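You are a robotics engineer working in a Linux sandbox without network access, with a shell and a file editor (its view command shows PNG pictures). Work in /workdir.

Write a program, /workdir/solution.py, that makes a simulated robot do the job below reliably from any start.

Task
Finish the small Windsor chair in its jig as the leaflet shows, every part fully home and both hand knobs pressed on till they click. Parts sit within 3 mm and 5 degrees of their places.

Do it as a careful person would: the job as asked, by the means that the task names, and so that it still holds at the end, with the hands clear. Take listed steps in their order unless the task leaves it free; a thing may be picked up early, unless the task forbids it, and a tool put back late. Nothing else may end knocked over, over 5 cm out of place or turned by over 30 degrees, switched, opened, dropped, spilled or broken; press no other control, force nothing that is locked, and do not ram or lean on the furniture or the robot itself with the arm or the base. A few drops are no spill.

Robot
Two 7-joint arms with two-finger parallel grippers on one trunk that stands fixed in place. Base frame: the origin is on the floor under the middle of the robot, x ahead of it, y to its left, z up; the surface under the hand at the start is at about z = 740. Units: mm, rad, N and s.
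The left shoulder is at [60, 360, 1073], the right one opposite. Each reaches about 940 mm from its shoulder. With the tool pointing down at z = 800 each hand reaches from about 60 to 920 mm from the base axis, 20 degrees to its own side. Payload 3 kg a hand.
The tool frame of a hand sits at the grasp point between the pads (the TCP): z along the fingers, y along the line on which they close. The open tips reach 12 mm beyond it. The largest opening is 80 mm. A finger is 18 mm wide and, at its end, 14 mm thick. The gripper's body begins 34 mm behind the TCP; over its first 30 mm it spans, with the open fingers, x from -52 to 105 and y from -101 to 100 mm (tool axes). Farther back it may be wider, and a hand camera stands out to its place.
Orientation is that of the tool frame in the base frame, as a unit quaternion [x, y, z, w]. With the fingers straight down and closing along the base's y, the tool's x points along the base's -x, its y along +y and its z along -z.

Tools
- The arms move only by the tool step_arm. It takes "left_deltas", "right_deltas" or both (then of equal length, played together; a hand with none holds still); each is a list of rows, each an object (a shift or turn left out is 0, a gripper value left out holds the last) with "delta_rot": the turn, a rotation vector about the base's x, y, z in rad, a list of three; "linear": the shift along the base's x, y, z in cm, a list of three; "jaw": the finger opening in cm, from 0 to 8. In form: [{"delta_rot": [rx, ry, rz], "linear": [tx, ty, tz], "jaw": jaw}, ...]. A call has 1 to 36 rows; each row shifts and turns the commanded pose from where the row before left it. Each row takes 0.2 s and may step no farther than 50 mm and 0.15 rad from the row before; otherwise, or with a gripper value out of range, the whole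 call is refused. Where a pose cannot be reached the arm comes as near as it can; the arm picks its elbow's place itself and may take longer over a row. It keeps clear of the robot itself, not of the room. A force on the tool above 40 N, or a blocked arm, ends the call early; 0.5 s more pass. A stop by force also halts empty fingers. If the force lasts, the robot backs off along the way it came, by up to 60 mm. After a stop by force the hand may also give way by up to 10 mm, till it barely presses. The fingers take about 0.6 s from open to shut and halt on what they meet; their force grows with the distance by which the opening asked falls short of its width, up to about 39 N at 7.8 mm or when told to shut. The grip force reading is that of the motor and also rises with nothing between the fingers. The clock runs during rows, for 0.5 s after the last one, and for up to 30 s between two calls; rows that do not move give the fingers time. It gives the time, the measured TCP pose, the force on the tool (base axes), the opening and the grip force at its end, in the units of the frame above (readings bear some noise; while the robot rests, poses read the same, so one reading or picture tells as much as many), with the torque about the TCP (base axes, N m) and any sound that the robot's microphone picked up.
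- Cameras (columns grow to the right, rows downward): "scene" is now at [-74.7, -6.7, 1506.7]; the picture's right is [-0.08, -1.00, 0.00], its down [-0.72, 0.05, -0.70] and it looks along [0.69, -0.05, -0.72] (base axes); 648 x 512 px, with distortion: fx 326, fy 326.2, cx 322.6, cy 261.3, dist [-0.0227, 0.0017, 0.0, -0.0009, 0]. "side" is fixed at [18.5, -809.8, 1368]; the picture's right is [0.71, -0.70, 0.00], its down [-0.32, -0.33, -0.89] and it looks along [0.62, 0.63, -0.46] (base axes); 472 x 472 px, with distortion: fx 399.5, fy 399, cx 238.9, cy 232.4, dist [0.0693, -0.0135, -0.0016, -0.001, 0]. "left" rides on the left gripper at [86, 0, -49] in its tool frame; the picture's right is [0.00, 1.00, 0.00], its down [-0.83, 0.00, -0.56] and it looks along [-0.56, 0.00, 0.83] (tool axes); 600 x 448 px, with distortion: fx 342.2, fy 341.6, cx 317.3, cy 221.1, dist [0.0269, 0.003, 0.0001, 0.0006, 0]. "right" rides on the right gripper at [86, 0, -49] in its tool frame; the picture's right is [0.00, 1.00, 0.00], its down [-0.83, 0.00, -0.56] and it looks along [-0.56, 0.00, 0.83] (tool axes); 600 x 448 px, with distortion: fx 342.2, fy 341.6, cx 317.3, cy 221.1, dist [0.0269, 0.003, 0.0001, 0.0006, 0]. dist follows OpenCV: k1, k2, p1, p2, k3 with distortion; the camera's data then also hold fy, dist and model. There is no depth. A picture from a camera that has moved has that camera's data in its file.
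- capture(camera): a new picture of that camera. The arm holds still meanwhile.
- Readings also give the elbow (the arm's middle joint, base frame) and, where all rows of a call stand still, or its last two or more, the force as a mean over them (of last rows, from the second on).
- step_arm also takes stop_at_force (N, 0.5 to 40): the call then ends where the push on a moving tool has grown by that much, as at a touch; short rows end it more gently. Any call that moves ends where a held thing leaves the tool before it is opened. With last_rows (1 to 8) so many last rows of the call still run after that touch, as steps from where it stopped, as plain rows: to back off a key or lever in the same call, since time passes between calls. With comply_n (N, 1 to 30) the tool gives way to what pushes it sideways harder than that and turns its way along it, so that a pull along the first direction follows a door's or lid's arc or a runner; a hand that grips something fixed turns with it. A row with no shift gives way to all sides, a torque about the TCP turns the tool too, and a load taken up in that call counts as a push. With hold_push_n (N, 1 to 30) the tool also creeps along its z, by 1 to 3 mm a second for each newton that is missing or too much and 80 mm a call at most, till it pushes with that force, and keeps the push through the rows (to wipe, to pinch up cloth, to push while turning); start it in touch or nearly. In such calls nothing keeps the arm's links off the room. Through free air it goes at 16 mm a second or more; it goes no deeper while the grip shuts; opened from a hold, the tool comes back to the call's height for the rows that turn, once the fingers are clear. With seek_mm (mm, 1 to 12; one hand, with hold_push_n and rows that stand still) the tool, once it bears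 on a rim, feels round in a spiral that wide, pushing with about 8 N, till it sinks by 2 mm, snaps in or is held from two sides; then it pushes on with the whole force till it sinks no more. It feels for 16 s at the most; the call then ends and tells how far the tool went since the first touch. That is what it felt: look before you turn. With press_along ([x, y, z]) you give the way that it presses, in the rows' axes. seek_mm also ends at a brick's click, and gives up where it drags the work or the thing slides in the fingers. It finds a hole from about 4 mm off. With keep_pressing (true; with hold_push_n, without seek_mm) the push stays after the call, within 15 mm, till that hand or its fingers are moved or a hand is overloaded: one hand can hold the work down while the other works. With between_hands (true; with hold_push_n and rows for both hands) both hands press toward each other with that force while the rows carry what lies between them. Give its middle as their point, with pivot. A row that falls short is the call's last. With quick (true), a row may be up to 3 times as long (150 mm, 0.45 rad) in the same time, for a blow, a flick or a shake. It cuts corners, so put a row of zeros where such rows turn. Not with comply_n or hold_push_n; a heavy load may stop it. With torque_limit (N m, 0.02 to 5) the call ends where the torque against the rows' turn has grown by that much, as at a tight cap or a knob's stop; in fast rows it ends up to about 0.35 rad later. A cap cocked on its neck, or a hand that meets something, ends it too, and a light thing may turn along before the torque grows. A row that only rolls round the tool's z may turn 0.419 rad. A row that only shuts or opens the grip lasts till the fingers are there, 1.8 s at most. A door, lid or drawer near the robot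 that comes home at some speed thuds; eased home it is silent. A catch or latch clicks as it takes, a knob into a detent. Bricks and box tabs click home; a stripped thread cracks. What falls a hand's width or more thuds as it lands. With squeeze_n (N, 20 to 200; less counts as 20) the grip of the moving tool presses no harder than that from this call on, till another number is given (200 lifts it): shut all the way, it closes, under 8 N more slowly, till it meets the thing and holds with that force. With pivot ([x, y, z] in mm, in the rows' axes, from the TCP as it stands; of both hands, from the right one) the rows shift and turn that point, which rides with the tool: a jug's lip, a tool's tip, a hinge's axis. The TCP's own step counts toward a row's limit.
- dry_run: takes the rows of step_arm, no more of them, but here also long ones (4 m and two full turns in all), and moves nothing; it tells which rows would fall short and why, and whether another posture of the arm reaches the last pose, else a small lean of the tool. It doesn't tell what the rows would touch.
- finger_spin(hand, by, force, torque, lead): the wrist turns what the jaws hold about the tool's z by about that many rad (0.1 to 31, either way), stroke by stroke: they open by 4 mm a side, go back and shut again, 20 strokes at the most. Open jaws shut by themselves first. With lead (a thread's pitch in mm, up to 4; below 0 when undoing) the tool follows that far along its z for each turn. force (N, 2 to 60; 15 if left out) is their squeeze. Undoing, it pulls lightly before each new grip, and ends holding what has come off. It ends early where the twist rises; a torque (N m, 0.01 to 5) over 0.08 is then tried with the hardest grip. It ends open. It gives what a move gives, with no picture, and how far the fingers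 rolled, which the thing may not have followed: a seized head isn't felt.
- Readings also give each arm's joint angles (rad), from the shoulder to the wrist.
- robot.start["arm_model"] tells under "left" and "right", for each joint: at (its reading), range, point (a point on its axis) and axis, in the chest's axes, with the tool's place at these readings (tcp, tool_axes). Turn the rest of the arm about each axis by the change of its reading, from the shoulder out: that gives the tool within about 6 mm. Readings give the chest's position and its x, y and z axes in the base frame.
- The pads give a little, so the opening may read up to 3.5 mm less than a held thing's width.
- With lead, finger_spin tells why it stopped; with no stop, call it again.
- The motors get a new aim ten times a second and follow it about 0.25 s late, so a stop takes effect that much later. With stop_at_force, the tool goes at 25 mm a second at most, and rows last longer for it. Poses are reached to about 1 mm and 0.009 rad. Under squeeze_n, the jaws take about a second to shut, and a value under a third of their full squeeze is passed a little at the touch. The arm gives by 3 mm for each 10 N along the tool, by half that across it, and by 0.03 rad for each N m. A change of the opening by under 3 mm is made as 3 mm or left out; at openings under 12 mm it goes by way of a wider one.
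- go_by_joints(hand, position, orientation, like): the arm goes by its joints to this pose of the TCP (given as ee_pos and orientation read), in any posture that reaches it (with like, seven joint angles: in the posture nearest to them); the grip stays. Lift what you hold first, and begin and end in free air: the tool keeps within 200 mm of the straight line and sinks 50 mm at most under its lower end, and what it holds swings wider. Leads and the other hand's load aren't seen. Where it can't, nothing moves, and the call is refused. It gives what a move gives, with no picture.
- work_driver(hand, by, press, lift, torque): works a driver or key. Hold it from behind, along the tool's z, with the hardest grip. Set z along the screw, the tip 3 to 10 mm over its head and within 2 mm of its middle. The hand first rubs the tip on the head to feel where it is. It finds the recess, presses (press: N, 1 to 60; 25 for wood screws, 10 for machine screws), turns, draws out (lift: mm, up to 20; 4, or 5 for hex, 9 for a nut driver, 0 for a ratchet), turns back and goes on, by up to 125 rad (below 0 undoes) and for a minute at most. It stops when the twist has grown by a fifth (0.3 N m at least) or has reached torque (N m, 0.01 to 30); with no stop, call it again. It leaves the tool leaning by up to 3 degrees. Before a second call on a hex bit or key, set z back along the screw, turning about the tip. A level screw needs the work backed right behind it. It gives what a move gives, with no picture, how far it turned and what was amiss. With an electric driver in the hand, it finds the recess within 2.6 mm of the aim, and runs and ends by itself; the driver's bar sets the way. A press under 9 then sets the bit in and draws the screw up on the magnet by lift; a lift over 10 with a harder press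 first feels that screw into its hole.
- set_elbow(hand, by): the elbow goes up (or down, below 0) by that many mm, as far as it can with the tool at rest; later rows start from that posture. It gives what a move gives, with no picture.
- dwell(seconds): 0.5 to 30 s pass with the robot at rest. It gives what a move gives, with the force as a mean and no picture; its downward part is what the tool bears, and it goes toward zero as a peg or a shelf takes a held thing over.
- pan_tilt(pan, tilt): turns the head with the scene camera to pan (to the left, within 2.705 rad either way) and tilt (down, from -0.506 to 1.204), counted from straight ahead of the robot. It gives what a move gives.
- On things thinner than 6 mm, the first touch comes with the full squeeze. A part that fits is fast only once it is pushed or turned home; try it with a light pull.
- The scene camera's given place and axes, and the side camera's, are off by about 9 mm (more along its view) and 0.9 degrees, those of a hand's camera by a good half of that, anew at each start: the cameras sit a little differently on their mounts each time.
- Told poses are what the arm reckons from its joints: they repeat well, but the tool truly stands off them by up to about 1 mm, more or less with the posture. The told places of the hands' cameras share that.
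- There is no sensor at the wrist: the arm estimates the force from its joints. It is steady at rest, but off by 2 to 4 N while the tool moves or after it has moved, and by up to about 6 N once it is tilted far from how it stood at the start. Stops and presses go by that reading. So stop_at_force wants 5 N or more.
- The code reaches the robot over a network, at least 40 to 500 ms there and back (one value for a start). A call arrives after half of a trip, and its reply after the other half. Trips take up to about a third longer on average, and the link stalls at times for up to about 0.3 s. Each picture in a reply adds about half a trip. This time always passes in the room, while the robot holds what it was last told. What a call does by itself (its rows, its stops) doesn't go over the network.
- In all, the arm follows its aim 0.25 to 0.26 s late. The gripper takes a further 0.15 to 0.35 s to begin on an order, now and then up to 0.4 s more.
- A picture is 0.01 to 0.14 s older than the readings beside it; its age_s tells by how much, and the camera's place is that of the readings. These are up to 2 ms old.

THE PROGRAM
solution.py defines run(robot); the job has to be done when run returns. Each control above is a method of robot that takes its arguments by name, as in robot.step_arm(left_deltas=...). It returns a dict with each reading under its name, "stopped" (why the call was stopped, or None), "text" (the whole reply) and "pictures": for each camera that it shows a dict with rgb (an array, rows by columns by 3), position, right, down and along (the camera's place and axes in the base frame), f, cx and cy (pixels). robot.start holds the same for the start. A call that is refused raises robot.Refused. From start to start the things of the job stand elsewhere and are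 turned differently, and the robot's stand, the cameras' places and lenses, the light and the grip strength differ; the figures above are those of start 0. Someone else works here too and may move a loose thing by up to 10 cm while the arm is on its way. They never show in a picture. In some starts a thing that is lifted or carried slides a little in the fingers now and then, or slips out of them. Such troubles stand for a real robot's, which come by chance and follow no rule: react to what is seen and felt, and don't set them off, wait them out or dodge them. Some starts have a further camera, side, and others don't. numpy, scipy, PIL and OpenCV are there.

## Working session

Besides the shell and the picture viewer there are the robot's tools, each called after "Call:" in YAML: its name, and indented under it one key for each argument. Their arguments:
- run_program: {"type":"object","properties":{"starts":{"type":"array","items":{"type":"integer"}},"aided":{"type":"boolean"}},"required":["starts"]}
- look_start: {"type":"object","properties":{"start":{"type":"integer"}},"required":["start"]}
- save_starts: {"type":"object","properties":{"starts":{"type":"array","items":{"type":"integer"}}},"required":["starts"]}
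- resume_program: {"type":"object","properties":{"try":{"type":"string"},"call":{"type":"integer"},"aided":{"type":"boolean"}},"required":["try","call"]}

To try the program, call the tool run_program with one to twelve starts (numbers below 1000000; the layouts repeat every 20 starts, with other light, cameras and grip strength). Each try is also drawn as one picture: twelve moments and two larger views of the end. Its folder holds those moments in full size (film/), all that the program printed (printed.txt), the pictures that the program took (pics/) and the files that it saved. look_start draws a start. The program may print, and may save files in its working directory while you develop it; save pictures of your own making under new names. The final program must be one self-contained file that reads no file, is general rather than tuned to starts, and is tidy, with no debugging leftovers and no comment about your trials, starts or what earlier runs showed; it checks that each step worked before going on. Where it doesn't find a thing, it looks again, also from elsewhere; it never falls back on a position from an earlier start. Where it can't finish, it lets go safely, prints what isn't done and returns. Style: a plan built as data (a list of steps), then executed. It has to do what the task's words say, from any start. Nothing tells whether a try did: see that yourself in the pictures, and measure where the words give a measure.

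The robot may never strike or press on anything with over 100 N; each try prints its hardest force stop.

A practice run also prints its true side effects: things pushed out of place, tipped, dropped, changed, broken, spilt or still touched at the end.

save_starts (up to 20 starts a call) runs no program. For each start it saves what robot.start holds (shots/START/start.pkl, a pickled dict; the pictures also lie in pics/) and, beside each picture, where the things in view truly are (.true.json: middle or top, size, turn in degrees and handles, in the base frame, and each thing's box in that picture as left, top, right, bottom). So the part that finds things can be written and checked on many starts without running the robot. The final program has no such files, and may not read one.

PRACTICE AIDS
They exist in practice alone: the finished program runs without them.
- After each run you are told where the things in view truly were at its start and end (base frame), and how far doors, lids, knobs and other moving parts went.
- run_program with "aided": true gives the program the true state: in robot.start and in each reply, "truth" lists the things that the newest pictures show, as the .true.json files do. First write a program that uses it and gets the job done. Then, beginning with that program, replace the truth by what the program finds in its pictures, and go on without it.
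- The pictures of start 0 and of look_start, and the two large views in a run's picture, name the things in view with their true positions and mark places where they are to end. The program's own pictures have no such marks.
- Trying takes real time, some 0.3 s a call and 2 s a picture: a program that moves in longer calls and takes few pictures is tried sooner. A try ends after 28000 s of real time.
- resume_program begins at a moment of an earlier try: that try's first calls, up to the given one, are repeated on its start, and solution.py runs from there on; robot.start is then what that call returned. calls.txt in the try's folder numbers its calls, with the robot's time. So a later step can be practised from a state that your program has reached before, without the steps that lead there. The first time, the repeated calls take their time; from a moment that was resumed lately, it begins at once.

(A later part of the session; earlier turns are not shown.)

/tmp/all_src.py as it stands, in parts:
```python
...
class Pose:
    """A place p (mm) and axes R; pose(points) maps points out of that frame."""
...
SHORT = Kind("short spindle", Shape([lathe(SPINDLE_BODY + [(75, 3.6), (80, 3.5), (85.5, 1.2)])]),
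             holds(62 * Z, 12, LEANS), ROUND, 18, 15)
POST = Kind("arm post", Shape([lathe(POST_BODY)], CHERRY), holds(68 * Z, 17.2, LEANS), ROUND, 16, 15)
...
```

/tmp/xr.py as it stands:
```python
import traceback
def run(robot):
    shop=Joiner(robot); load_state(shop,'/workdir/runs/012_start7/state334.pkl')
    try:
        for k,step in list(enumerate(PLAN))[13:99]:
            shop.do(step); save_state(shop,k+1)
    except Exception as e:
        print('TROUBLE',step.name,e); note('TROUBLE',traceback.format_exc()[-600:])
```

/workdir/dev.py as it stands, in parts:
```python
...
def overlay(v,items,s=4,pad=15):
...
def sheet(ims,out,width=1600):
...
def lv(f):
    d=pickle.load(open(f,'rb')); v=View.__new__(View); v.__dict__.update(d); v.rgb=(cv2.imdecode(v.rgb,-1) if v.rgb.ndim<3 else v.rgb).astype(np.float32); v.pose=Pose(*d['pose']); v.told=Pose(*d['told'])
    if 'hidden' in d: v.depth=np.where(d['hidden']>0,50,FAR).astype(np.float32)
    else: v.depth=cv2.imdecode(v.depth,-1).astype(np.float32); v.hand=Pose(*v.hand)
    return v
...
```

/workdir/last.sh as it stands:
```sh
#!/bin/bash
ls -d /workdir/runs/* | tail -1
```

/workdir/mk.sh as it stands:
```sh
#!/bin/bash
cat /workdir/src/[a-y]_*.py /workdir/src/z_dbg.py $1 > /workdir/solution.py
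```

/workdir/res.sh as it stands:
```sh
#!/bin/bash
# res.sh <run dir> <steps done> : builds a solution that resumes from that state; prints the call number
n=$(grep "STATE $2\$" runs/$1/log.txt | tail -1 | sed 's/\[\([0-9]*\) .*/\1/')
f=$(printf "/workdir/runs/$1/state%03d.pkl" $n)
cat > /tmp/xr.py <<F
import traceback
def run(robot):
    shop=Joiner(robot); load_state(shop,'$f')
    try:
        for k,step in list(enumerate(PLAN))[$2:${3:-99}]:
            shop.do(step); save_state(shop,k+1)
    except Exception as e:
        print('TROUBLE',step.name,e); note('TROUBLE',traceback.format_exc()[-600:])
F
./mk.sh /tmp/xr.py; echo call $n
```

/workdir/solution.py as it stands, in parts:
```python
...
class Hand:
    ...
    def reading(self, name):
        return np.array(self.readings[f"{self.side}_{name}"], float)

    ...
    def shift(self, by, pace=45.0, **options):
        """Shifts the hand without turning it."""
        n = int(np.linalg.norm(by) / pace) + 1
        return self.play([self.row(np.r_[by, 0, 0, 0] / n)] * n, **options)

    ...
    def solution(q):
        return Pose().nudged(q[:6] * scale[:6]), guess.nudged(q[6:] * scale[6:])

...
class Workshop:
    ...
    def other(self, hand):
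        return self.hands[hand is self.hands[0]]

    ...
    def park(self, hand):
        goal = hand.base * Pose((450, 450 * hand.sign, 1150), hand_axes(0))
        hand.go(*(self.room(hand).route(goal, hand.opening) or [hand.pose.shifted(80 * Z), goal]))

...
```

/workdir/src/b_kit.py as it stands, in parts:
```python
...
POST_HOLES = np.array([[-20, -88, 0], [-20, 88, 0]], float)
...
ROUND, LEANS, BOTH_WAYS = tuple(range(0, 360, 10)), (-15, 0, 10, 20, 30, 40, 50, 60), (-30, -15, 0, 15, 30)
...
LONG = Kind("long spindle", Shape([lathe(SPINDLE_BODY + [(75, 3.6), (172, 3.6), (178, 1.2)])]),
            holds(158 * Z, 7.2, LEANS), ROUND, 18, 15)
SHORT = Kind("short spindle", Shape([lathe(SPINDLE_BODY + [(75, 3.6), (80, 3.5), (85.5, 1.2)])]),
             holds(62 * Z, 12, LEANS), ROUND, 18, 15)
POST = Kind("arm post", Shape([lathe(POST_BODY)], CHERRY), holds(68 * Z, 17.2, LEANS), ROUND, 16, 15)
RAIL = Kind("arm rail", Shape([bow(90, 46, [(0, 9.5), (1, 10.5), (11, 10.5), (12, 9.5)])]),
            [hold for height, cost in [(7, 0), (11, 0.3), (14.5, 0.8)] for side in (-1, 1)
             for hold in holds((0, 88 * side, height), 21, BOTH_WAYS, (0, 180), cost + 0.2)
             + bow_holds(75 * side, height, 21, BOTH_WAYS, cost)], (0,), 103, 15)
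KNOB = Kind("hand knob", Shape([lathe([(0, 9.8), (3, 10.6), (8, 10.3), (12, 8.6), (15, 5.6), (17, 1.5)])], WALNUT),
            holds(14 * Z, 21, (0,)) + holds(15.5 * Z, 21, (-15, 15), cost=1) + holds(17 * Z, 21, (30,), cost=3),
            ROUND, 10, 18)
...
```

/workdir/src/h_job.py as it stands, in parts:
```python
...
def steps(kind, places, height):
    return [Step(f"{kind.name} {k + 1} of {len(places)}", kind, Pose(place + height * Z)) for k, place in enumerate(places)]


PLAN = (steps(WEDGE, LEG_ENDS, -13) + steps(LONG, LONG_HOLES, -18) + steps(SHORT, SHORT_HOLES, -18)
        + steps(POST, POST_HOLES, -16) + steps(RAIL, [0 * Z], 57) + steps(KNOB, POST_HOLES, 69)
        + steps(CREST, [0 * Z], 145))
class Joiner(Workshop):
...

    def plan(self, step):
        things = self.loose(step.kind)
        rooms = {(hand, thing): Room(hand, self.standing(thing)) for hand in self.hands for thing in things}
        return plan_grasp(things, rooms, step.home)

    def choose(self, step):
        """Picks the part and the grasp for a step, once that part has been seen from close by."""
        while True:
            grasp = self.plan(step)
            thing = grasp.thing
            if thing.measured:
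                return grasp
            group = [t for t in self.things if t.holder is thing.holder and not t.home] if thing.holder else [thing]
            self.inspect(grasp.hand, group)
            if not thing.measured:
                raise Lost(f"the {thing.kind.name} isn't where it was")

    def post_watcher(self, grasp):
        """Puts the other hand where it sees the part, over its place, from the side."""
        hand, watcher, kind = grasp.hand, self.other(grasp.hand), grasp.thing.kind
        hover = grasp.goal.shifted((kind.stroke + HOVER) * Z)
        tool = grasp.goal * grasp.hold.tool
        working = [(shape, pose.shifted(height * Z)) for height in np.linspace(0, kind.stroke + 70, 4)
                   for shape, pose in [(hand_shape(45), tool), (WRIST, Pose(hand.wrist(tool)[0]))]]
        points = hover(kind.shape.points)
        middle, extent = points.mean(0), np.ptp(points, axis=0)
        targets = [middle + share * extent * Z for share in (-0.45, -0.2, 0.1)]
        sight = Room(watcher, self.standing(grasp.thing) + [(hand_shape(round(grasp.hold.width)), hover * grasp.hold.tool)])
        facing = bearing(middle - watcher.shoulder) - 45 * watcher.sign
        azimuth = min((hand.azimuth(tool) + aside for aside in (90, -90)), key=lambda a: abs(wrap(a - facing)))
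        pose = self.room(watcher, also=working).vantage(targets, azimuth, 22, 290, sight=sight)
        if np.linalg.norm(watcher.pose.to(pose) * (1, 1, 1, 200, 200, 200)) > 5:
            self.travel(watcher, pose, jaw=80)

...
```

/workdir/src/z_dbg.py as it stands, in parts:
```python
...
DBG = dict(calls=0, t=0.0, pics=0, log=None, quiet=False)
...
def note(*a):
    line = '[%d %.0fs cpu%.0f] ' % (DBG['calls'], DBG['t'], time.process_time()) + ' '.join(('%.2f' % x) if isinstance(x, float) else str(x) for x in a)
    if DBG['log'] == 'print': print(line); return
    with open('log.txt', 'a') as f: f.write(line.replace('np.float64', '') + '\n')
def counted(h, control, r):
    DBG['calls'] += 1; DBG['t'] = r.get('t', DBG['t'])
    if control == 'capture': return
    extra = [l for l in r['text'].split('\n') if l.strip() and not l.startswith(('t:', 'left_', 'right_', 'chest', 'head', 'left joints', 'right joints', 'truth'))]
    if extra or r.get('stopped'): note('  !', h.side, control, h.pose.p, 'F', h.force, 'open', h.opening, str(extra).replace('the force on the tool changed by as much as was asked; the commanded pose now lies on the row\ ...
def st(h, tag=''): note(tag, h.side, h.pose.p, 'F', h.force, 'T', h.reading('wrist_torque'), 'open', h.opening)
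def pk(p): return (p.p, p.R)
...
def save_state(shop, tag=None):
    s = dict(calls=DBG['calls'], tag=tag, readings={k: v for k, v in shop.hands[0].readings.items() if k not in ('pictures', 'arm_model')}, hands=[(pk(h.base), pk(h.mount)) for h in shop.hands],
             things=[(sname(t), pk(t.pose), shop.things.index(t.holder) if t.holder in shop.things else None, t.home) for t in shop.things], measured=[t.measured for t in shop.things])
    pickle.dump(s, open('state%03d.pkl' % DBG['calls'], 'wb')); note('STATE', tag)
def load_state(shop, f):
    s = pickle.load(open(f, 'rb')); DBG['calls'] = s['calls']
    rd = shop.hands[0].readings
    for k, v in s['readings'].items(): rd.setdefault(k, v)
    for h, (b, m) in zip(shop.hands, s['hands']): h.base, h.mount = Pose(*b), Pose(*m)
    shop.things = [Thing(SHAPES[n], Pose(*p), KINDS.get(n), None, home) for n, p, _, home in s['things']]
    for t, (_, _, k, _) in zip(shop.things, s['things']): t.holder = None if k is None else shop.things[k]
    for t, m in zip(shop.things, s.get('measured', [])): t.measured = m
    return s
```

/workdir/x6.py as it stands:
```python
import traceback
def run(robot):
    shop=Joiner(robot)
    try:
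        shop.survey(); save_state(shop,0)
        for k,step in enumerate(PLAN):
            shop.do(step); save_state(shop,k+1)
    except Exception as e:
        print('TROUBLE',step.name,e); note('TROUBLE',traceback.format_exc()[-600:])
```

View /workdir/runs/015_start7/film.png

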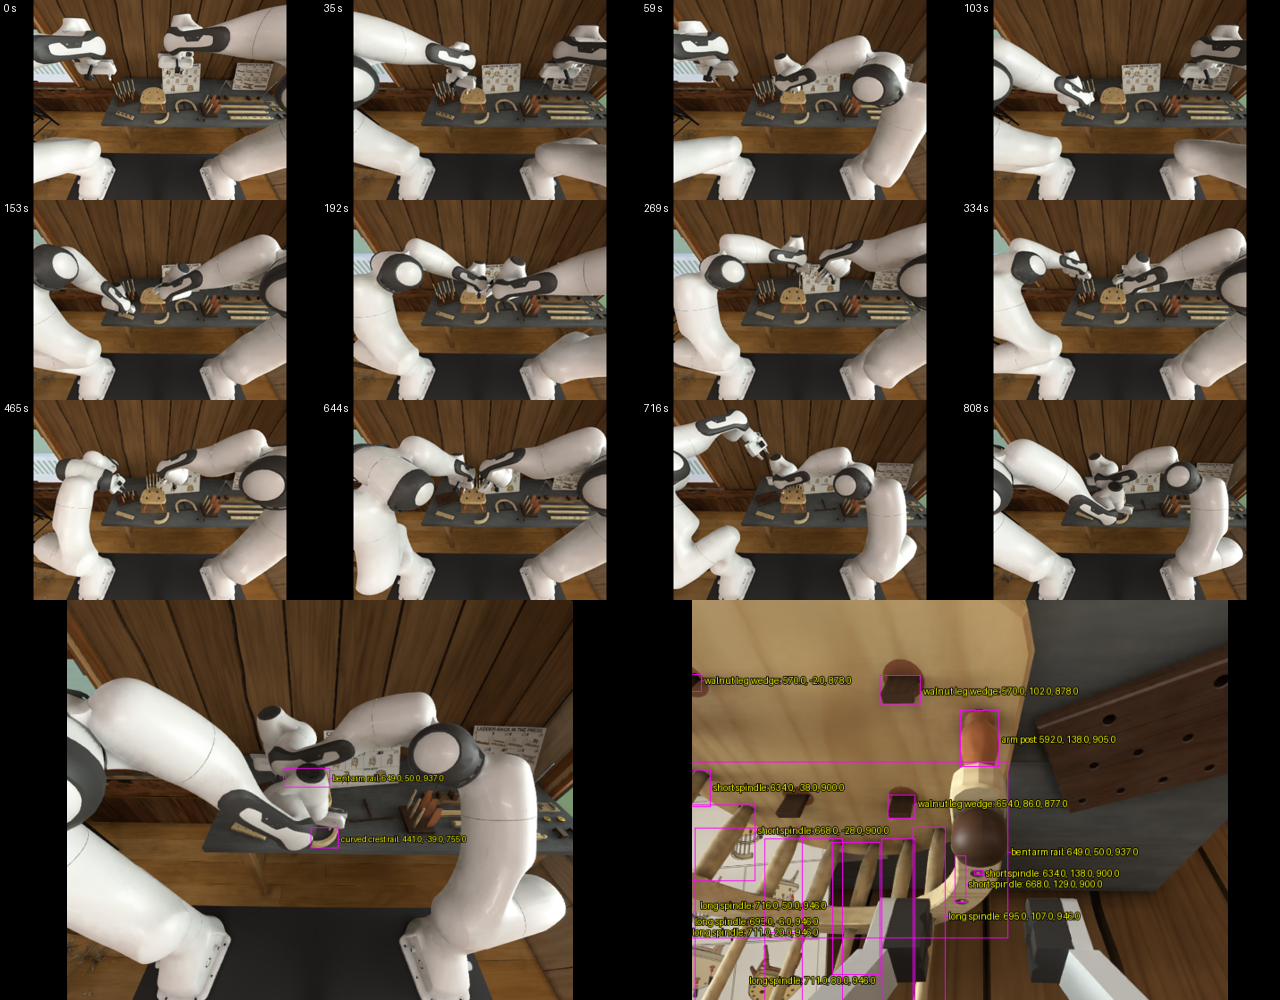

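```bash
cd /workdir && python - <<'E'
s=open('src/h_job.py').read()
s=s.replace("POST_HOLES, -16) + steps(RAIL, [0 * Z], 57) + steps(KNOB, POST_HOLES, 69)","POST_HOLES, -18) + steps(RAIL, [0 * Z], 56) + steps(KNOB, POST_HOLES, 69)")
s=s.replace('''            thing = grasp.thing
            if thing.measured:''','''            thing = grasp.thing
            self.make_way(grasp.hand)
            if thing.measured:''')
s=s.replace('''    def post_watcher(''','''    def make_way(self, hand):
        """Sends the other hand aside if it was the one at work till now."""
        if self.worker is self.other(hand):
            self.park(self.worker)
        self.worker = hand

    def post_watcher(''').replace('''    def plan(self, step):''','''    worker = None

    def plan(self, step):''')
open('src/h_job.py','w').write(s)
b=open('src/b_kit.py').read()
b=b.replace("LEANS), ROUND, 16, 15)","LEANS), ROUND, 18, 15)")
open('src/b_kit.py','w').write(b)
z=open('src/z_dbg.py').read()
z=z.replace("    if control == 'capture': return\n","    if control == 'capture': return\n    e = h.reading('elbow')\n    if e[2] < 1100 and control == 'step_arm' and abs(e[2] - DBG.get(h.side, 0)) > 30: note('  elbow', h.side, e, h.reading('joint angles')); DBG[h.side] = e[2]\n")
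z=z.replace("measured=[t.measured for t in shop.things])","measured=[t.measured for t in shop.things], worker=[getattr(shop, 'worker', None) is h for h in shop.hands])").replace("    return s\n","    for h, w in zip(shop.hands, s.get('worker', [0, 1])):\n        if w: shop.worker = h\n    return s\n")
open('src/z_dbg.py','w').write(z)
E
./res.sh 015_start7 18; sed -i "s/^    try:\$/    try:/" solution.py; python - <<'E'
s=open('/workdir/solution.py').read()
s=s.replace("load_state(shop,'/workdir/runs/015_start7/state454.pkl')\n","load_state(shop,'/workdir/runs/015_start7/state454.pkl'); R=shop.hands[1]; R.shift(Z); print([(t['name'],t['centre'],t.get('foot_top_z')) for t in R.readings['truth']])\n")
open('/workdir/solution.py','w').write(s)
E
head -3 runs/015_start7/calls.txt; tail -2 runs/015_start7/calls.txt
```

```text
call 454
1 1.5 s step_arm
2 4.4 s step_arm
3 4.8 s capture
454 803.9 s capture
455 807.9 s step_arm
```

Call:
resume_program:
  try: "015_start7"
  call: 454
  aided: true

```text
start 7: the program ran to its end; ended at 857 s after 29 calls; force stops 0; side effects: none; picture: runs/016_start7/film.png
truly, at the start (base frame, mm): long spindle middle [715.0, 430.0, 835.0], turned -66.0 degrees; long spindle middle [734.0, 389.0, 835.0], turned -66.0 degrees; long spindle middle [752.0, 348.0, 835.0], turned -66.0 degrees; long spindle middle [771.0, 307.0, 835.0], turned -66.0 degrees; long spindle middle [789.0, 266.0, 835.0], turned -66.0 degrees; short spindle middle [674.0, 387.0, 789.0], turned -66.0 degrees; short spindle middle [693.0, 346.0, 789.0], turned -66.0 degrees; short spindle middle [712.0, 305.0, 789.0], turned -66.0 degrees; short spindle middle [730.0, 264.0, 789.0], turned -66.0 degrees; arm post middle [634.0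, 344.0, 793.0], turned -66.0 degrees; arm post middle [671.0, 262.0, 793.0], turned -66.0 degrees; bent arm rail middle [604.0, -256.0, 758.0], turned -83.0 degrees; curved crest rail middle [441.0, -39.0, 755.0], turned 127.0 degrees; walnut leg wedge middle [499.0, 359.0, 759.0], turned -109.0 degrees; walnut leg wedge middle [486.0, 322.0, 759.0], turned -109.0 degrees; walnut leg wedge middle [473.0, 284.0, 759.0], turned -109.0 degrees
truly, at the end (base frame, mm): long spindle middle [695.0, -6.0, 946.0], turned -86.0 degrees; long spindle middle [711.0, 20.0, 946.0], turned -135.0 degrees; long spindle middle [716.0, 50.0, 946.0], turned -116.0 degrees; long spindle middle [711.0, 80.0, 946.0], turned -96.0 degrees; long spindle middle [695.0, 107.0, 946.0], turned -76.0 degrees; short spindle middle [668.0, -28.0, 900.0], turned 35.0 degrees; short spindle middle [668.0, 129.0, 900.0], turned 0.0 degrees; short spindle middle [634.0, 138.0, 900.0], turned -110.0 degrees; short spindle middle [634.0, -38.0, 900.0], turned -40.0 degrees; arm post middle [592.0, -38.0, 904.0], turned -100.0 degrees; arm post middle [592.0, 138.0, 904.0], turned -121.0 degrees; bent arm rail middle [649.0, 50.0, 937.0], turned -90.0 degrees; curved crest rail middle [698.0, 51.0, 1035.0], turned -90.0 degrees; walnut leg wedge middle [570.0, 102.0, 878.0], turned -89.0 degrees; walnut leg wedge middle [570.0, -2.0, 878.0], turned -90.0 degrees; walnut leg wedge middle [654.0, 86.0, 877.0], turned -90.0 degrees
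[('long spindle', [695.0, -6.0, 946.0], [857.0, 1035.0]), ('long spindle', [710.0, 20.0, 946.0], [857.0, 1035.0]), ('long spindle', [716.0, 50.0, 946.0], [857.0, 1035.0]), ('long spindle', [711.0, 80.0, 946.0], [857.0, 1035.0]), ('long spindle', [695.0, 107.0, 946.0], [857.0, 1035.0]), ('short spindle', [668.0, -28.0, 900.0], [857.0, 942.0]), ('short spindle', [668.0, 129.0, 900.0], [857.0, 943.0]), ('short spindle', [634.0, 138.0, 900.0], [857.0, 942.0]), ('short spindle', [634.0, -38.0, 900.0], [857.0, 943.0]), ('arm post', [592.0, -38.0, 905.0], [857.0, 952.0]), ('arm post', [592.0, 138.0, 904.0], [857.0, 952.0]), ('bent arm rail', [649.0, 50.0, 937.0], [931.0, 943.0]), ('curved crest rail', [441.0, -39.0, 755.0], [740.0, 770.0]), ('walnut leg wedge', [570.0, 102.0, 878.0], [863.0, 892.0]), ('walnut leg wedge', [570.0, -2.0, 878.0], [863.0, 892.0]), ('walnut leg wedge', [654.0, 86.0, 878.0], [863.0, 892.0])]
```

```bash
cd /workdir && cut -c1-250 $(./last.sh)/log.txt | tail -30
```

```text
[460 812s cpu2] inspect crest rail 0.95 [-101.9  -38.4 -135. ] yaw -143.5 lean [ 0. -0.] [-0.04 -0.19  0.  ] ['p458', 'p460']
[460 812s cpu2] == crest rail 1 of 1 left cost 4.89 tilt 0 [ 96.39 -35.79  18.  ] az -77 66
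[463 820s cpu2] before grip 0.99 [0.16 0.24 0.84] p463
[466 825s cpu3] gripped left [-200.28  -67.15 -118.11] F [-0.4 -0.1 -0.1] T [-0.08 -0.07  0.03] open 18.90
[467 827s cpu3] lifted left [-200.67  -67.74  -77.51] F [ 0.7 -1.3 -2.9] T [ 0.21  0.02 -0.15] open 18.90
[470 837s cpu5]   anchor 0.99 [-0.13  0.12  0.04] p469
[470 837s cpu5]   anchor 1.00 [0.78 0.19 0.28] p470
[470 837s cpu5] in hand 0.93 [  2.5   5.  178.6] yaw -2.1 lean [-0.2  0.2] moved [ 1.32  3.34  0.01 -0.38 -0.   -1.65] [0.9183632731437683, 0.9756097793579102]
[476 844s cpu5]   anchor 0.98 [-0.18  0.09  0.01] p475
[476 844s cpu5]   anchor 1.00 [0.83 0.21 0.34] p476
[476 844s cpu6] in hand 0.92 [  1.    0.1 178.9] yaw 0.1 lean [ 0.3 -0.1] moved [ 0.2  -0.   -0.07 -0.13 -0.11 -0.09] [0.9008432626724243, 0.9876543283462524]
[478 850s cpu6] lowered 0.28 [-0.5  0.1  5.4]
[479 852s cpu6] pushed {} -0.50 [-0.5   0.11 16.7 ] 18.90
[483 855s cpu6]   anchor 0.98 [0.08 0.21 0.15] p482
[483 855s cpu6]   anchor 1.00 [0.69 0.2  0.34] p483
[483 855s cpu6] set 0.87 [  0.1   0.1 144.3] yaw -0.1 lean [-0.5  0.1] off [ 0.11  0.07 -0.72]
[483 855s cpu6] STATE 19
```

```bash
cd /workdir
cat > t.py <<'E'
from dev import *
ims=[]
for f,p in (('p294',Pose([22.6,-87.5,23.7])),('p295',Pose([22.6,-87.5,23.7]))):
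    v=lv(f'runs/012_start7/{f}.pkl'); print(v.hand.p)
    ims.append(overlay(v,[(SHORT.shape,p)],s=2 if f=='p294' else 7,pad=40 if f=='p294' else 20))
for f,p in (('p368',Pose([-20,88.8,19.2])),('p369',Pose([-20,88.8,19.2]))):
    v=lv(f'runs/015_start7/{f}.pkl')
    ims.append(overlay(v,[(POST.shape,p)],s=2 if f=='p368' else 7,pad=40 if f=='p368' else 10))
for f,p in (('p419',Pose([-20.7,-87.5,99])),('p420',Pose([-20.7,-87.5,99])),('p429',Pose([-20,-88,69])),('p430',Pose([-20,-88,69]))):
    v=lv(f'runs/015_start7/{f}.pkl')
    ims.append(overlay(v,[(KNOB.shape,p)],s=3 if f in('p419','p429') else 8,pad=25 if f in('p419','p429') else 12))
sheet(ims,'v/a.png',1700)
E
python t.py
```

```text
[ 22.95 -88.72  82.17]
[  51.38 -255.2   160.22]
```

View /workdir/v/a.png

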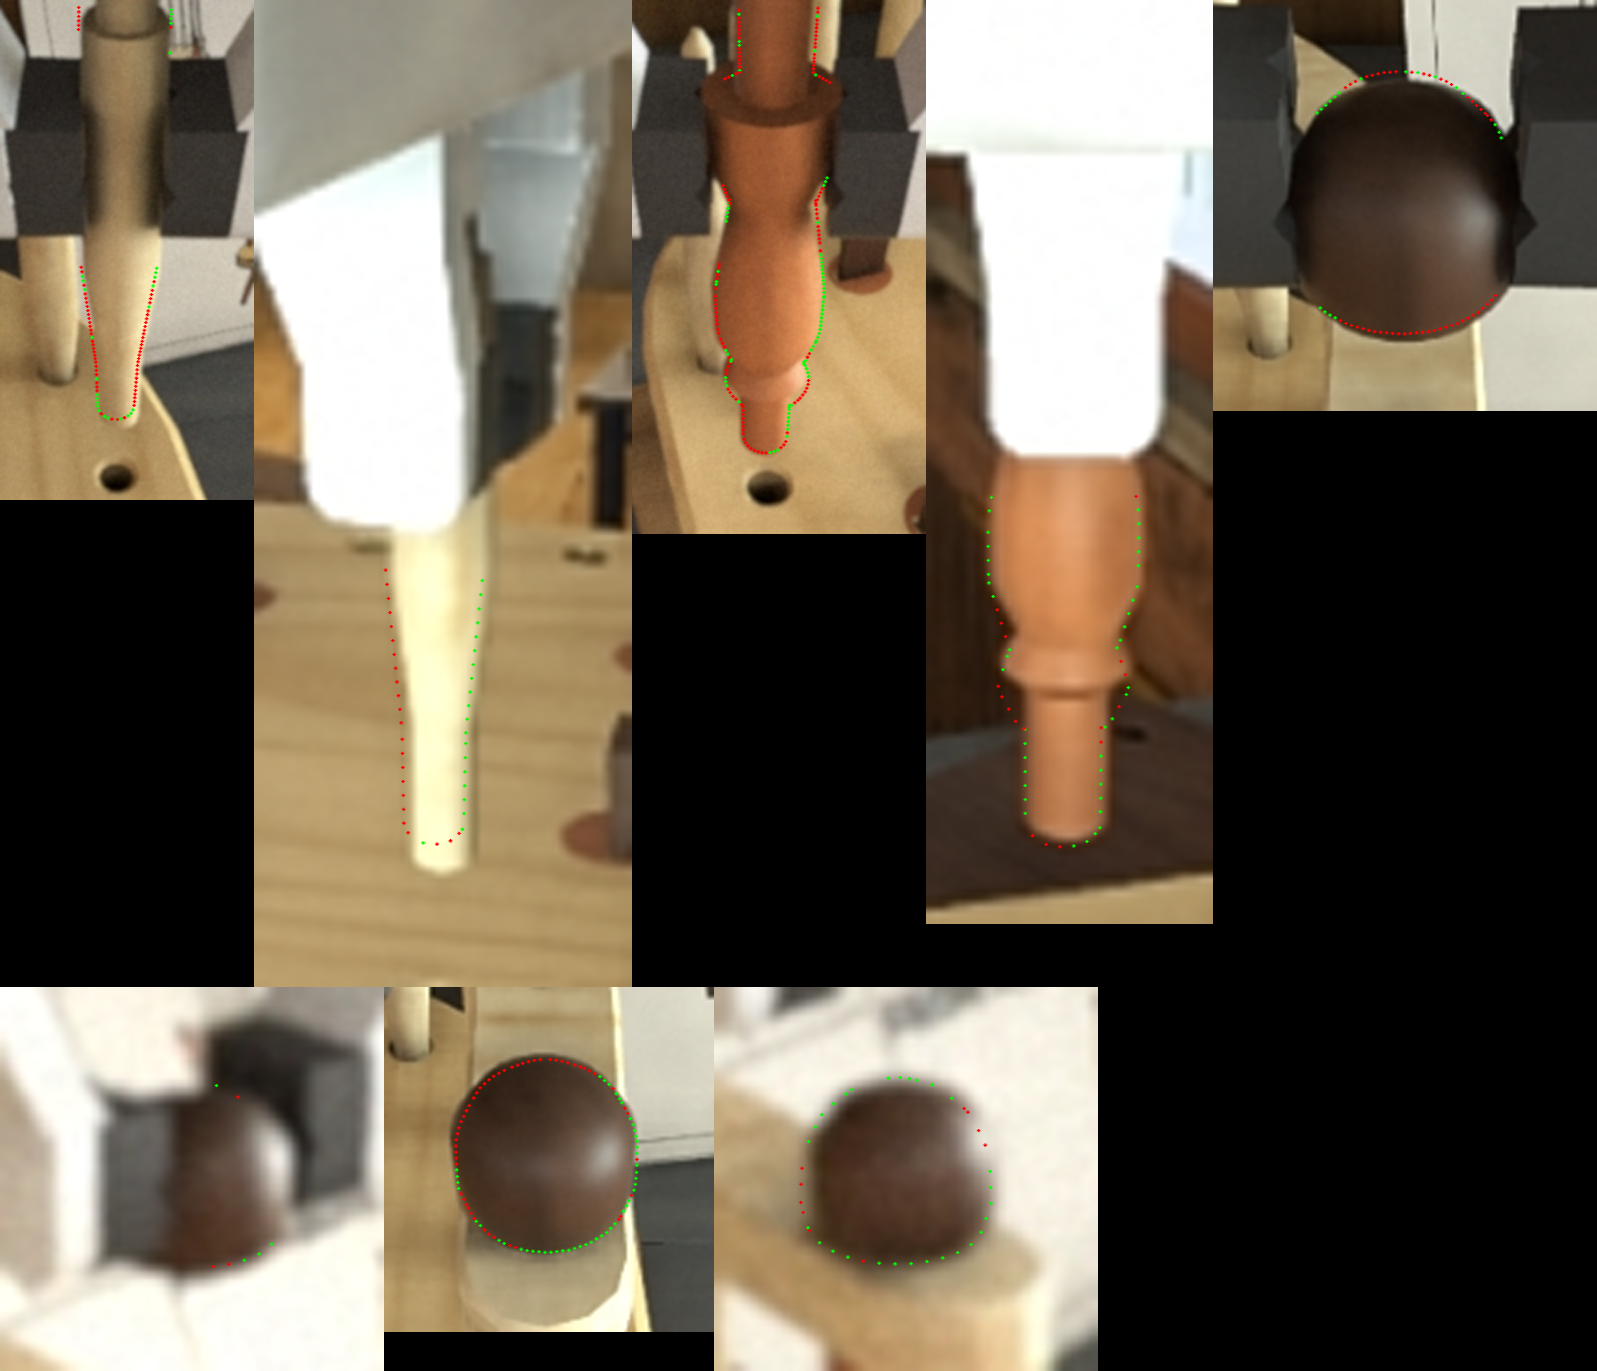

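```bash
cd /workdir && ls && wc -l src/*.py && cat src/a_geom.py src/b_kit.py
```

```text
ba0.pkl
ba0.py
base.py
chairs.pkl
dev.py
last.sh
m1.py
m2.py
m3.py
m4.py
m5.py
mk.sh
mont.py
pics
res.sh
runs
shots
solution.py
src
src_old
start0
t.py
t1.py
tr.py
v
vis.py
x1.py
x2.py
x3.py
x4.py
x5.py
x6.py
x7.py
xs.py
  168 src/a_geom.py
  109 src/b_kit.py
  210 src/c_vision.py
  174 src/d_arm.py
   28 src/e_cal.py
  174 src/f_plan.py
  185 src/g_shop.py
  189 src/h_job.py
   44 src/z_dbg.py
 1281 total
"""Finishes the small Windsor chair in its jig, in the order that the leaflet shows."""
import copy
from dataclasses import dataclass
from functools import cache, cached_property

import cv2
import numpy as np
from scipy import fft, ndimage
from scipy.optimize import least_squares
from scipy.spatial import cKDTree
from scipy.spatial.transform import Rotation

X, Y, Z = np.eye(3)


# ---------------------------------------------------------------- poses

def unit(v):
    v = np.asarray(v, float)
    return v / np.maximum(np.linalg.norm(v, axis=-1, keepdims=True), 1e-12)


def turn(rotvec):
    return Rotation.from_rotvec(rotvec).as_matrix()


def about(axis, degrees):
    return turn(np.asarray(axis, float) * np.radians(degrees))


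def wrap(degrees):
    return (degrees + 180) % 360 - 180


def bearing(v):
    return float(np.degrees(np.arctan2(v[1], v[0])))


def angle_between(a, b):
    return float(np.degrees(np.arccos(np.clip(unit(a) @ unit(b), -1, 1))))


def swing(a, b):
    """The smallest turn that takes direction a to direction b."""
    axis = np.cross(a, b)
    return about(unit(axis) if np.linalg.norm(axis) > 1e-9 else X, angle_between(a, b))


class Pose:
    """A place p (mm) and axes R; pose(points) maps points out of that frame."""

    def __init__(self, p=(0, 0, 0), R=np.eye(3)):
        self.p, self.R = np.array(p, float), np.array(R, float)

    def __call__(self, points):
        return np.asarray(points, float) @ self.R.T + self.p

    def __mul__(self, other):
        return Pose(self(other.p), self.R @ other.R)

    def inverse(self):
        return Pose(-self.p @ self.R, self.R.T)

    def local(self, points):
        return (np.asarray(points, float) - self.p) @ self.R

    def shifted(self, by):
        return Pose(self.p + by, self.R)

    def nudged(self, d):
        return Pose(self.p + d[:3], turn(d[3:]) @ self.R)

    def to(self, other):
        """Shift and rotation vector that lead to the other pose."""
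        return np.r_[other.p - self.p, Rotation.from_matrix(other.R @ self.R.T).as_rotvec()]

    @property
    def yaw(self):
        return bearing(self.R[:, 0])

    @property
    def lean(self):
        return angle_between(self.R[:, 2], Z)


def level(x, y, z, yaw=0.0):
    return Pose((x, y, z), about(Z, yaw))


def hand_axes(azimuth, tilt=0.0):
    """Fingers down, then tipped toward the azimuth by tilt; the camera trails behind."""
    return about(Z, azimuth) @ about(Y, -tilt) @ np.diag([-1.0, 1.0, -1.0])


# ---------------------------------------------------------------- shapes

class Solid:
    """A closed surface of stacked rings: bottom to top, each counter-clockwise."""

    def __init__(self, rings):
        v = self.rings = np.asarray(rings, float)
        beside = np.roll(v, -1, 1)
        self.quads = np.stack([v[:-1], beside[:-1], beside[1:], v[1:]], 2)
        self.normals = unit(np.cross(beside[1:] - v[:-1], v[1:] - beside[:-1]))
        self.middles = self.quads.mean(2)

    def contour(self, eye):
        """Ends of the edges between faces turned to and from the eye, with the face in front on their left."""
        front = ((eye - self.middles) * self.normals).sum(-1) > 0
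        beside = np.roll(front, -1, 1)
        above = np.vstack([front[1:], front[-1:]])
        q = self.quads
        pairs = [q[front & ~beside][:, [1, 2]], q[~front & beside][:, [2, 1]],
                 q[front & ~above][:, [2, 3]], q[~front & above][:, [3, 2]]]
        return np.concatenate(pairs), q[front]

    def cloud(self, spacing=6.0):
        """Points spread over the surface."""
        points = []
        for a, b, c, d in self.quads.reshape(-1, 4, 3):
            nu = int(max(np.linalg.norm(b - a), np.linalg.norm(c - d)) / spacing) + 2
            nv = int(max(np.linalg.norm(d - a), np.linalg.norm(c - b)) / spacing) + 2
            points.append(np.linspace(np.linspace(a, b, nu), np.linspace(d, c, nu), nv).reshape(-1, 3))
        points = np.concatenate(points)
        return points[np.unique(np.round(points / (0.6 * spacing)), axis=0, return_index=True)[1]]


def heading(degrees):
    a = np.radians(degrees)
    return np.stack([np.cos(a), np.sin(a), np.zeros_like(a)], -1)


def lathe(profile, at=(0, 0, 0), sides=24):
    """A turned part from (height, radius) pairs."""
    profile = [(profile[0][0], 0)] + list(profile) + [(profile[-1][0], 0)]
    ring = heading(np.arange(sides) * 360 / sides)
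    return Solid([ring * r + h * Z + at for h, r in profile])


def rod(foot, top, radius):
    ring = radius * heading(np.arange(0.0, 360, 30))
    return Solid([0 * ring + foot, ring + foot, ring + top, 0 * ring + top])


def slab(profile, at=(0, 0, 0)):
    """A four-sided part from (height, half size in x, half size in y)."""
    profile = [(profile[0][0], 0, 0)] + list(profile) + [(profile[-1][0], 0, 0)]
    corners = np.array([[1, -1, 0], [1, 1, 0], [-1, 1, 0], [-1, -1, 0]])
    return Solid([corners * (a, b, 0) + h * Z + at for h, a, b in profile])


def box(x, y, z):
    """A block that spans these ranges."""
    return slab([(h, (x[1] - x[0]) / 2, (y[1] - y[0]) / 2) for h in z], (np.mean(x), np.mean(y), 0))


def bow(span, arms, profile):
    """A rail bent round the seat's back, with straight arms and round ends, from (height, half width) pairs."""
    angles = np.linspace(-span, span, int(span / 2.5) + 1)
    line = list(BOW_CENTRE + BOW_RADIUS * heading(angles))
    if arms:
        line = [line[0] - arms * X] + line + [line[-1] - arms * X]
        angles = np.r_[-span, angles, span]
    cap = np.array([45, 90, 135])
    line = np.array(line + line[-1:] * 3 + line[::-1] + line[:1] * 3)
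    out = heading(np.r_[angles, span + cap, angles[::-1] + 180, 180 - span + cap])
    profile = [(profile[0][0], 0)] + list(profile) + [(profile[-1][0], 0)]
    return Solid([line + out * w + h * Z for h, w in profile])


# ---------------------------------------------------------------- the kit
# The seat's frame lies in its top, midway between the legs; x points to the back of the chair.

BOW_CENTRE, BOW_RADIUS = np.array([16.0, 0, 0]), 88.0
BENCH = -135.0
LEG_ENDS = np.array([[42, -36, 0], [42, 36, 0], [-42, -52, 0], [-42, 52, 0]], float)
FEET = np.array([[97, -76, -125], [97, 76, -125], [-72, -95, -125], [-72, 95, -125]], float)
LONG_HOLES = BOW_CENTRE + BOW_RADIUS * heading(np.array([-40.0, -20, 0, 20, 40]))
SHORT_HOLES = BOW_CENTRE + BOW_RADIUS * heading(np.array([-63.0, 63, -86, 86]))
POST_HOLES = np.array([[-20, -88, 0], [-20, 88, 0]], float)

PALE, CHERRY, WALNUT, LEG_END, WHITE = (1.3, 0, -1), (1.5, -0.5, -1), (1, -0.7, -0.6), (0.3, -1, 0), (1, 1, 1)


@dataclass(eq=False)
class Shape:
    """Solids in the thing's own frame, and the mix of red, green and blue that is stronger on it than around it."""
    solids: list
    tint: tuple = PALE
    spacing: float = 6.0

    @cached_property
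    def points(self):
        return np.concatenate([s.cloud(self.spacing) for s in self.solids])

    def stencil(self, ring, height):
        """One level outline of each solid, for a thing that stands at this height."""
        return [(s.rings[ring] + height * Z, self.tint) for s in self.solids]


def seat_outline():
    half = list(BOW_CENTRE + 105 * heading(np.arange(0.0, 81, 10)))
    half += [(-53, 111, 0), (-69, 106, 0), (-79, 91, 0), (-84, 45, 0)]
    half = np.array(half, float)
    return np.vstack([half, half[:0:-1] * (1, -1, 1)])


SEAT = Shape([Solid([seat_outline() * s + h * Z for h, s in [(-24, 0), (-24, 1), (0, 1), (0, 0)]])])
DISCS = Shape([lathe([(-0.01, 9.5), (0, 9.5)], at, 48) for at in LEG_ENDS], LEG_END)
JIG = Shape([box((-97, 125), (-122, 122), (BENCH, BENCH + 10))]
            + [rod(foot, end + 0.2 * (foot - end), 12) for foot, end in zip(FEET, LEG_ENDS)], spacing=10)
RACK = Shape([box((-75, 75), (-109, 109), (0, 18))], WALNUT, 9)
BLOCK = Shape([box((-17.5, 17.5), (-85, 85), (0, 16))])
REST = Shape([box((-6, 6), (-105, 105), (0, 10)), box((6, 134), (-6, 6), (0, 10))], WALNUT)
LEAFLET = Shape([Solid([box((x, 150), (-225, 225), (h, h)).rings[k]
                        for k, x, h in [(0, 0, 0), (1, 0, 0), (2, 90, 275), (3, 90, 275)]])], WHITE, 16)
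OTHER_KIT = Shape([box((-80, 80), (-62, 62), (0, 20)), box((-62, 62), (-42, 42), (20, 190))], WALNUT, 12)
UNEXPLORED = Shape([box((-200, 190), (-500, 450), (50, 60)), box((190, 300), (-500, 300), (125, 135))], spacing=20)


@dataclass(eq=False)
class Hold:
    """A way to grip a part: the tool's pose in the part's frame, the width there, and how much worse it is than the best."""
    tool: Pose
    width: float
    cost: float


def holds(point, width, tilts, azimuths=(0,), cost=0.0):
    return [Hold(Pose(point, hand_axes(a, t)), width, cost + (t / 45) ** 2) for a in azimuths for t in tilts]


def bow_holds(angle, height, width, tilts, cost):
    point = BOW_CENTRE + BOW_RADIUS * heading(float(angle)) + height * Z
    return holds(point, width, tilts, (angle - 90, angle + 90), cost)


@dataclass(eq=False)
class Kind:
    """A kind of part: how it looks, how it may be gripped, the turns about its z that leave it the same,
    how far it travels from first meeting the chair till it is home, and the push that takes it there."""
    name: str
    shape: Shape
    holds: list
    spins: tuple
    stroke: float
    push: float


ROUND, LEANS, BOTH_WAYS = tuple(range(0, 360, 10)), (-15, 0, 10, 20, 30, 40, 50, 60), (-30, -15, 0, 15, 30)
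SPINDLE_BODY = [(0, 2.8), (1.2, 3.7), (14, 3.9), (38, 6.1), (60, 5.9), (75, 5.2)]
POST_BODY = [(0, 3.8), (1.2, 4.7), (16, 4.7), (16, 6), (20, 8), (25, 6.5), (34, 9), (42, 9), (59, 6.2),
             (67, 8.6), (73, 8.6), (73, 4.5), (92, 4.5), (95, 2.6)]

WEDGE = Kind("wedge", Shape([slab([(0, 0.9, 7), (29, 2.5, 7)])], (-1, -0.5, 0)),
             holds(29 * Z, 14, (0,)) + holds(30 * Z, 14, (-20, -10, 10, 20), cost=0.3) + holds(31 * Z, 14, (-30, 30), cost=0.6),
             (0, 180), 13, 15)
LONG = Kind("long spindle", Shape([lathe(SPINDLE_BODY + [(75, 3.6), (172, 3.6), (178, 1.2)])]),
            holds(158 * Z, 7.2, LEANS), ROUND, 18, 15)
SHORT = Kind("short spindle", Shape([lathe(SPINDLE_BODY + [(75, 3.6), (80, 3.5), (85.5, 1.2)])]),
             holds(62 * Z, 12, LEANS), ROUND, 18, 15)
POST = Kind("arm post", Shape([lathe(POST_BODY)], CHERRY), holds(68 * Z, 17.2, LEANS), ROUND, 18, 15)
RAIL = Kind("arm rail", Shape([bow(90, 46, [(0, 9.5), (1, 10.5), (11, 10.5), (12, 9.5)])]),
            [hold for height, cost in [(7, 0), (11, 0.3), (14.5, 0.8)] for side in (-1, 1)
             for hold in holds((0, 88 * side, height), 21, BOTH_WAYS, (0, 180), cost + 0.2)
             + bow_holds(75 * side, height, 21, BOTH_WAYS, cost)], (0,), 103, 15)
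KNOB = Kind("hand knob", Shape([lathe([(0, 9.8), (3, 10.6), (8, 10.3), (12, 8.6), (15, 5.6), (17, 1.5)])], WALNUT),
            holds(14 * Z, 21, (0,)) + holds(15.5 * Z, 21, (-15, 15), cost=1) + holds(17 * Z, 21, (30,), cost=3),
            ROUND, 10, 18)
CREST = Kind("crest rail", Shape([bow(53.8, 0, [(0, 8), (1, 9), (28.5, 9), (30, 7.5)])]),
             [hold for angle in (-36, -24, -12, 0, 12, 24, 36)
              for hold in bow_holds(angle, 18, 18, BOTH_WAYS, (angle / 25) ** 2)], (0,), 15, 18)

IN_RACK = ([(LONG, level(55, y, 6)) for y in (-90, -45, 0, 45, 90)]
           + [(SHORT, level(0, y, 6)) for y in (-67.5, -22.5, 22.5, 67.5)]
           + [(POST, level(-55, y, 6)) for y in (-45, 45)])
IN_BLOCK = [(WEDGE, level(0, y, 5)) for y in (-60, -20, 20, 60)]
```

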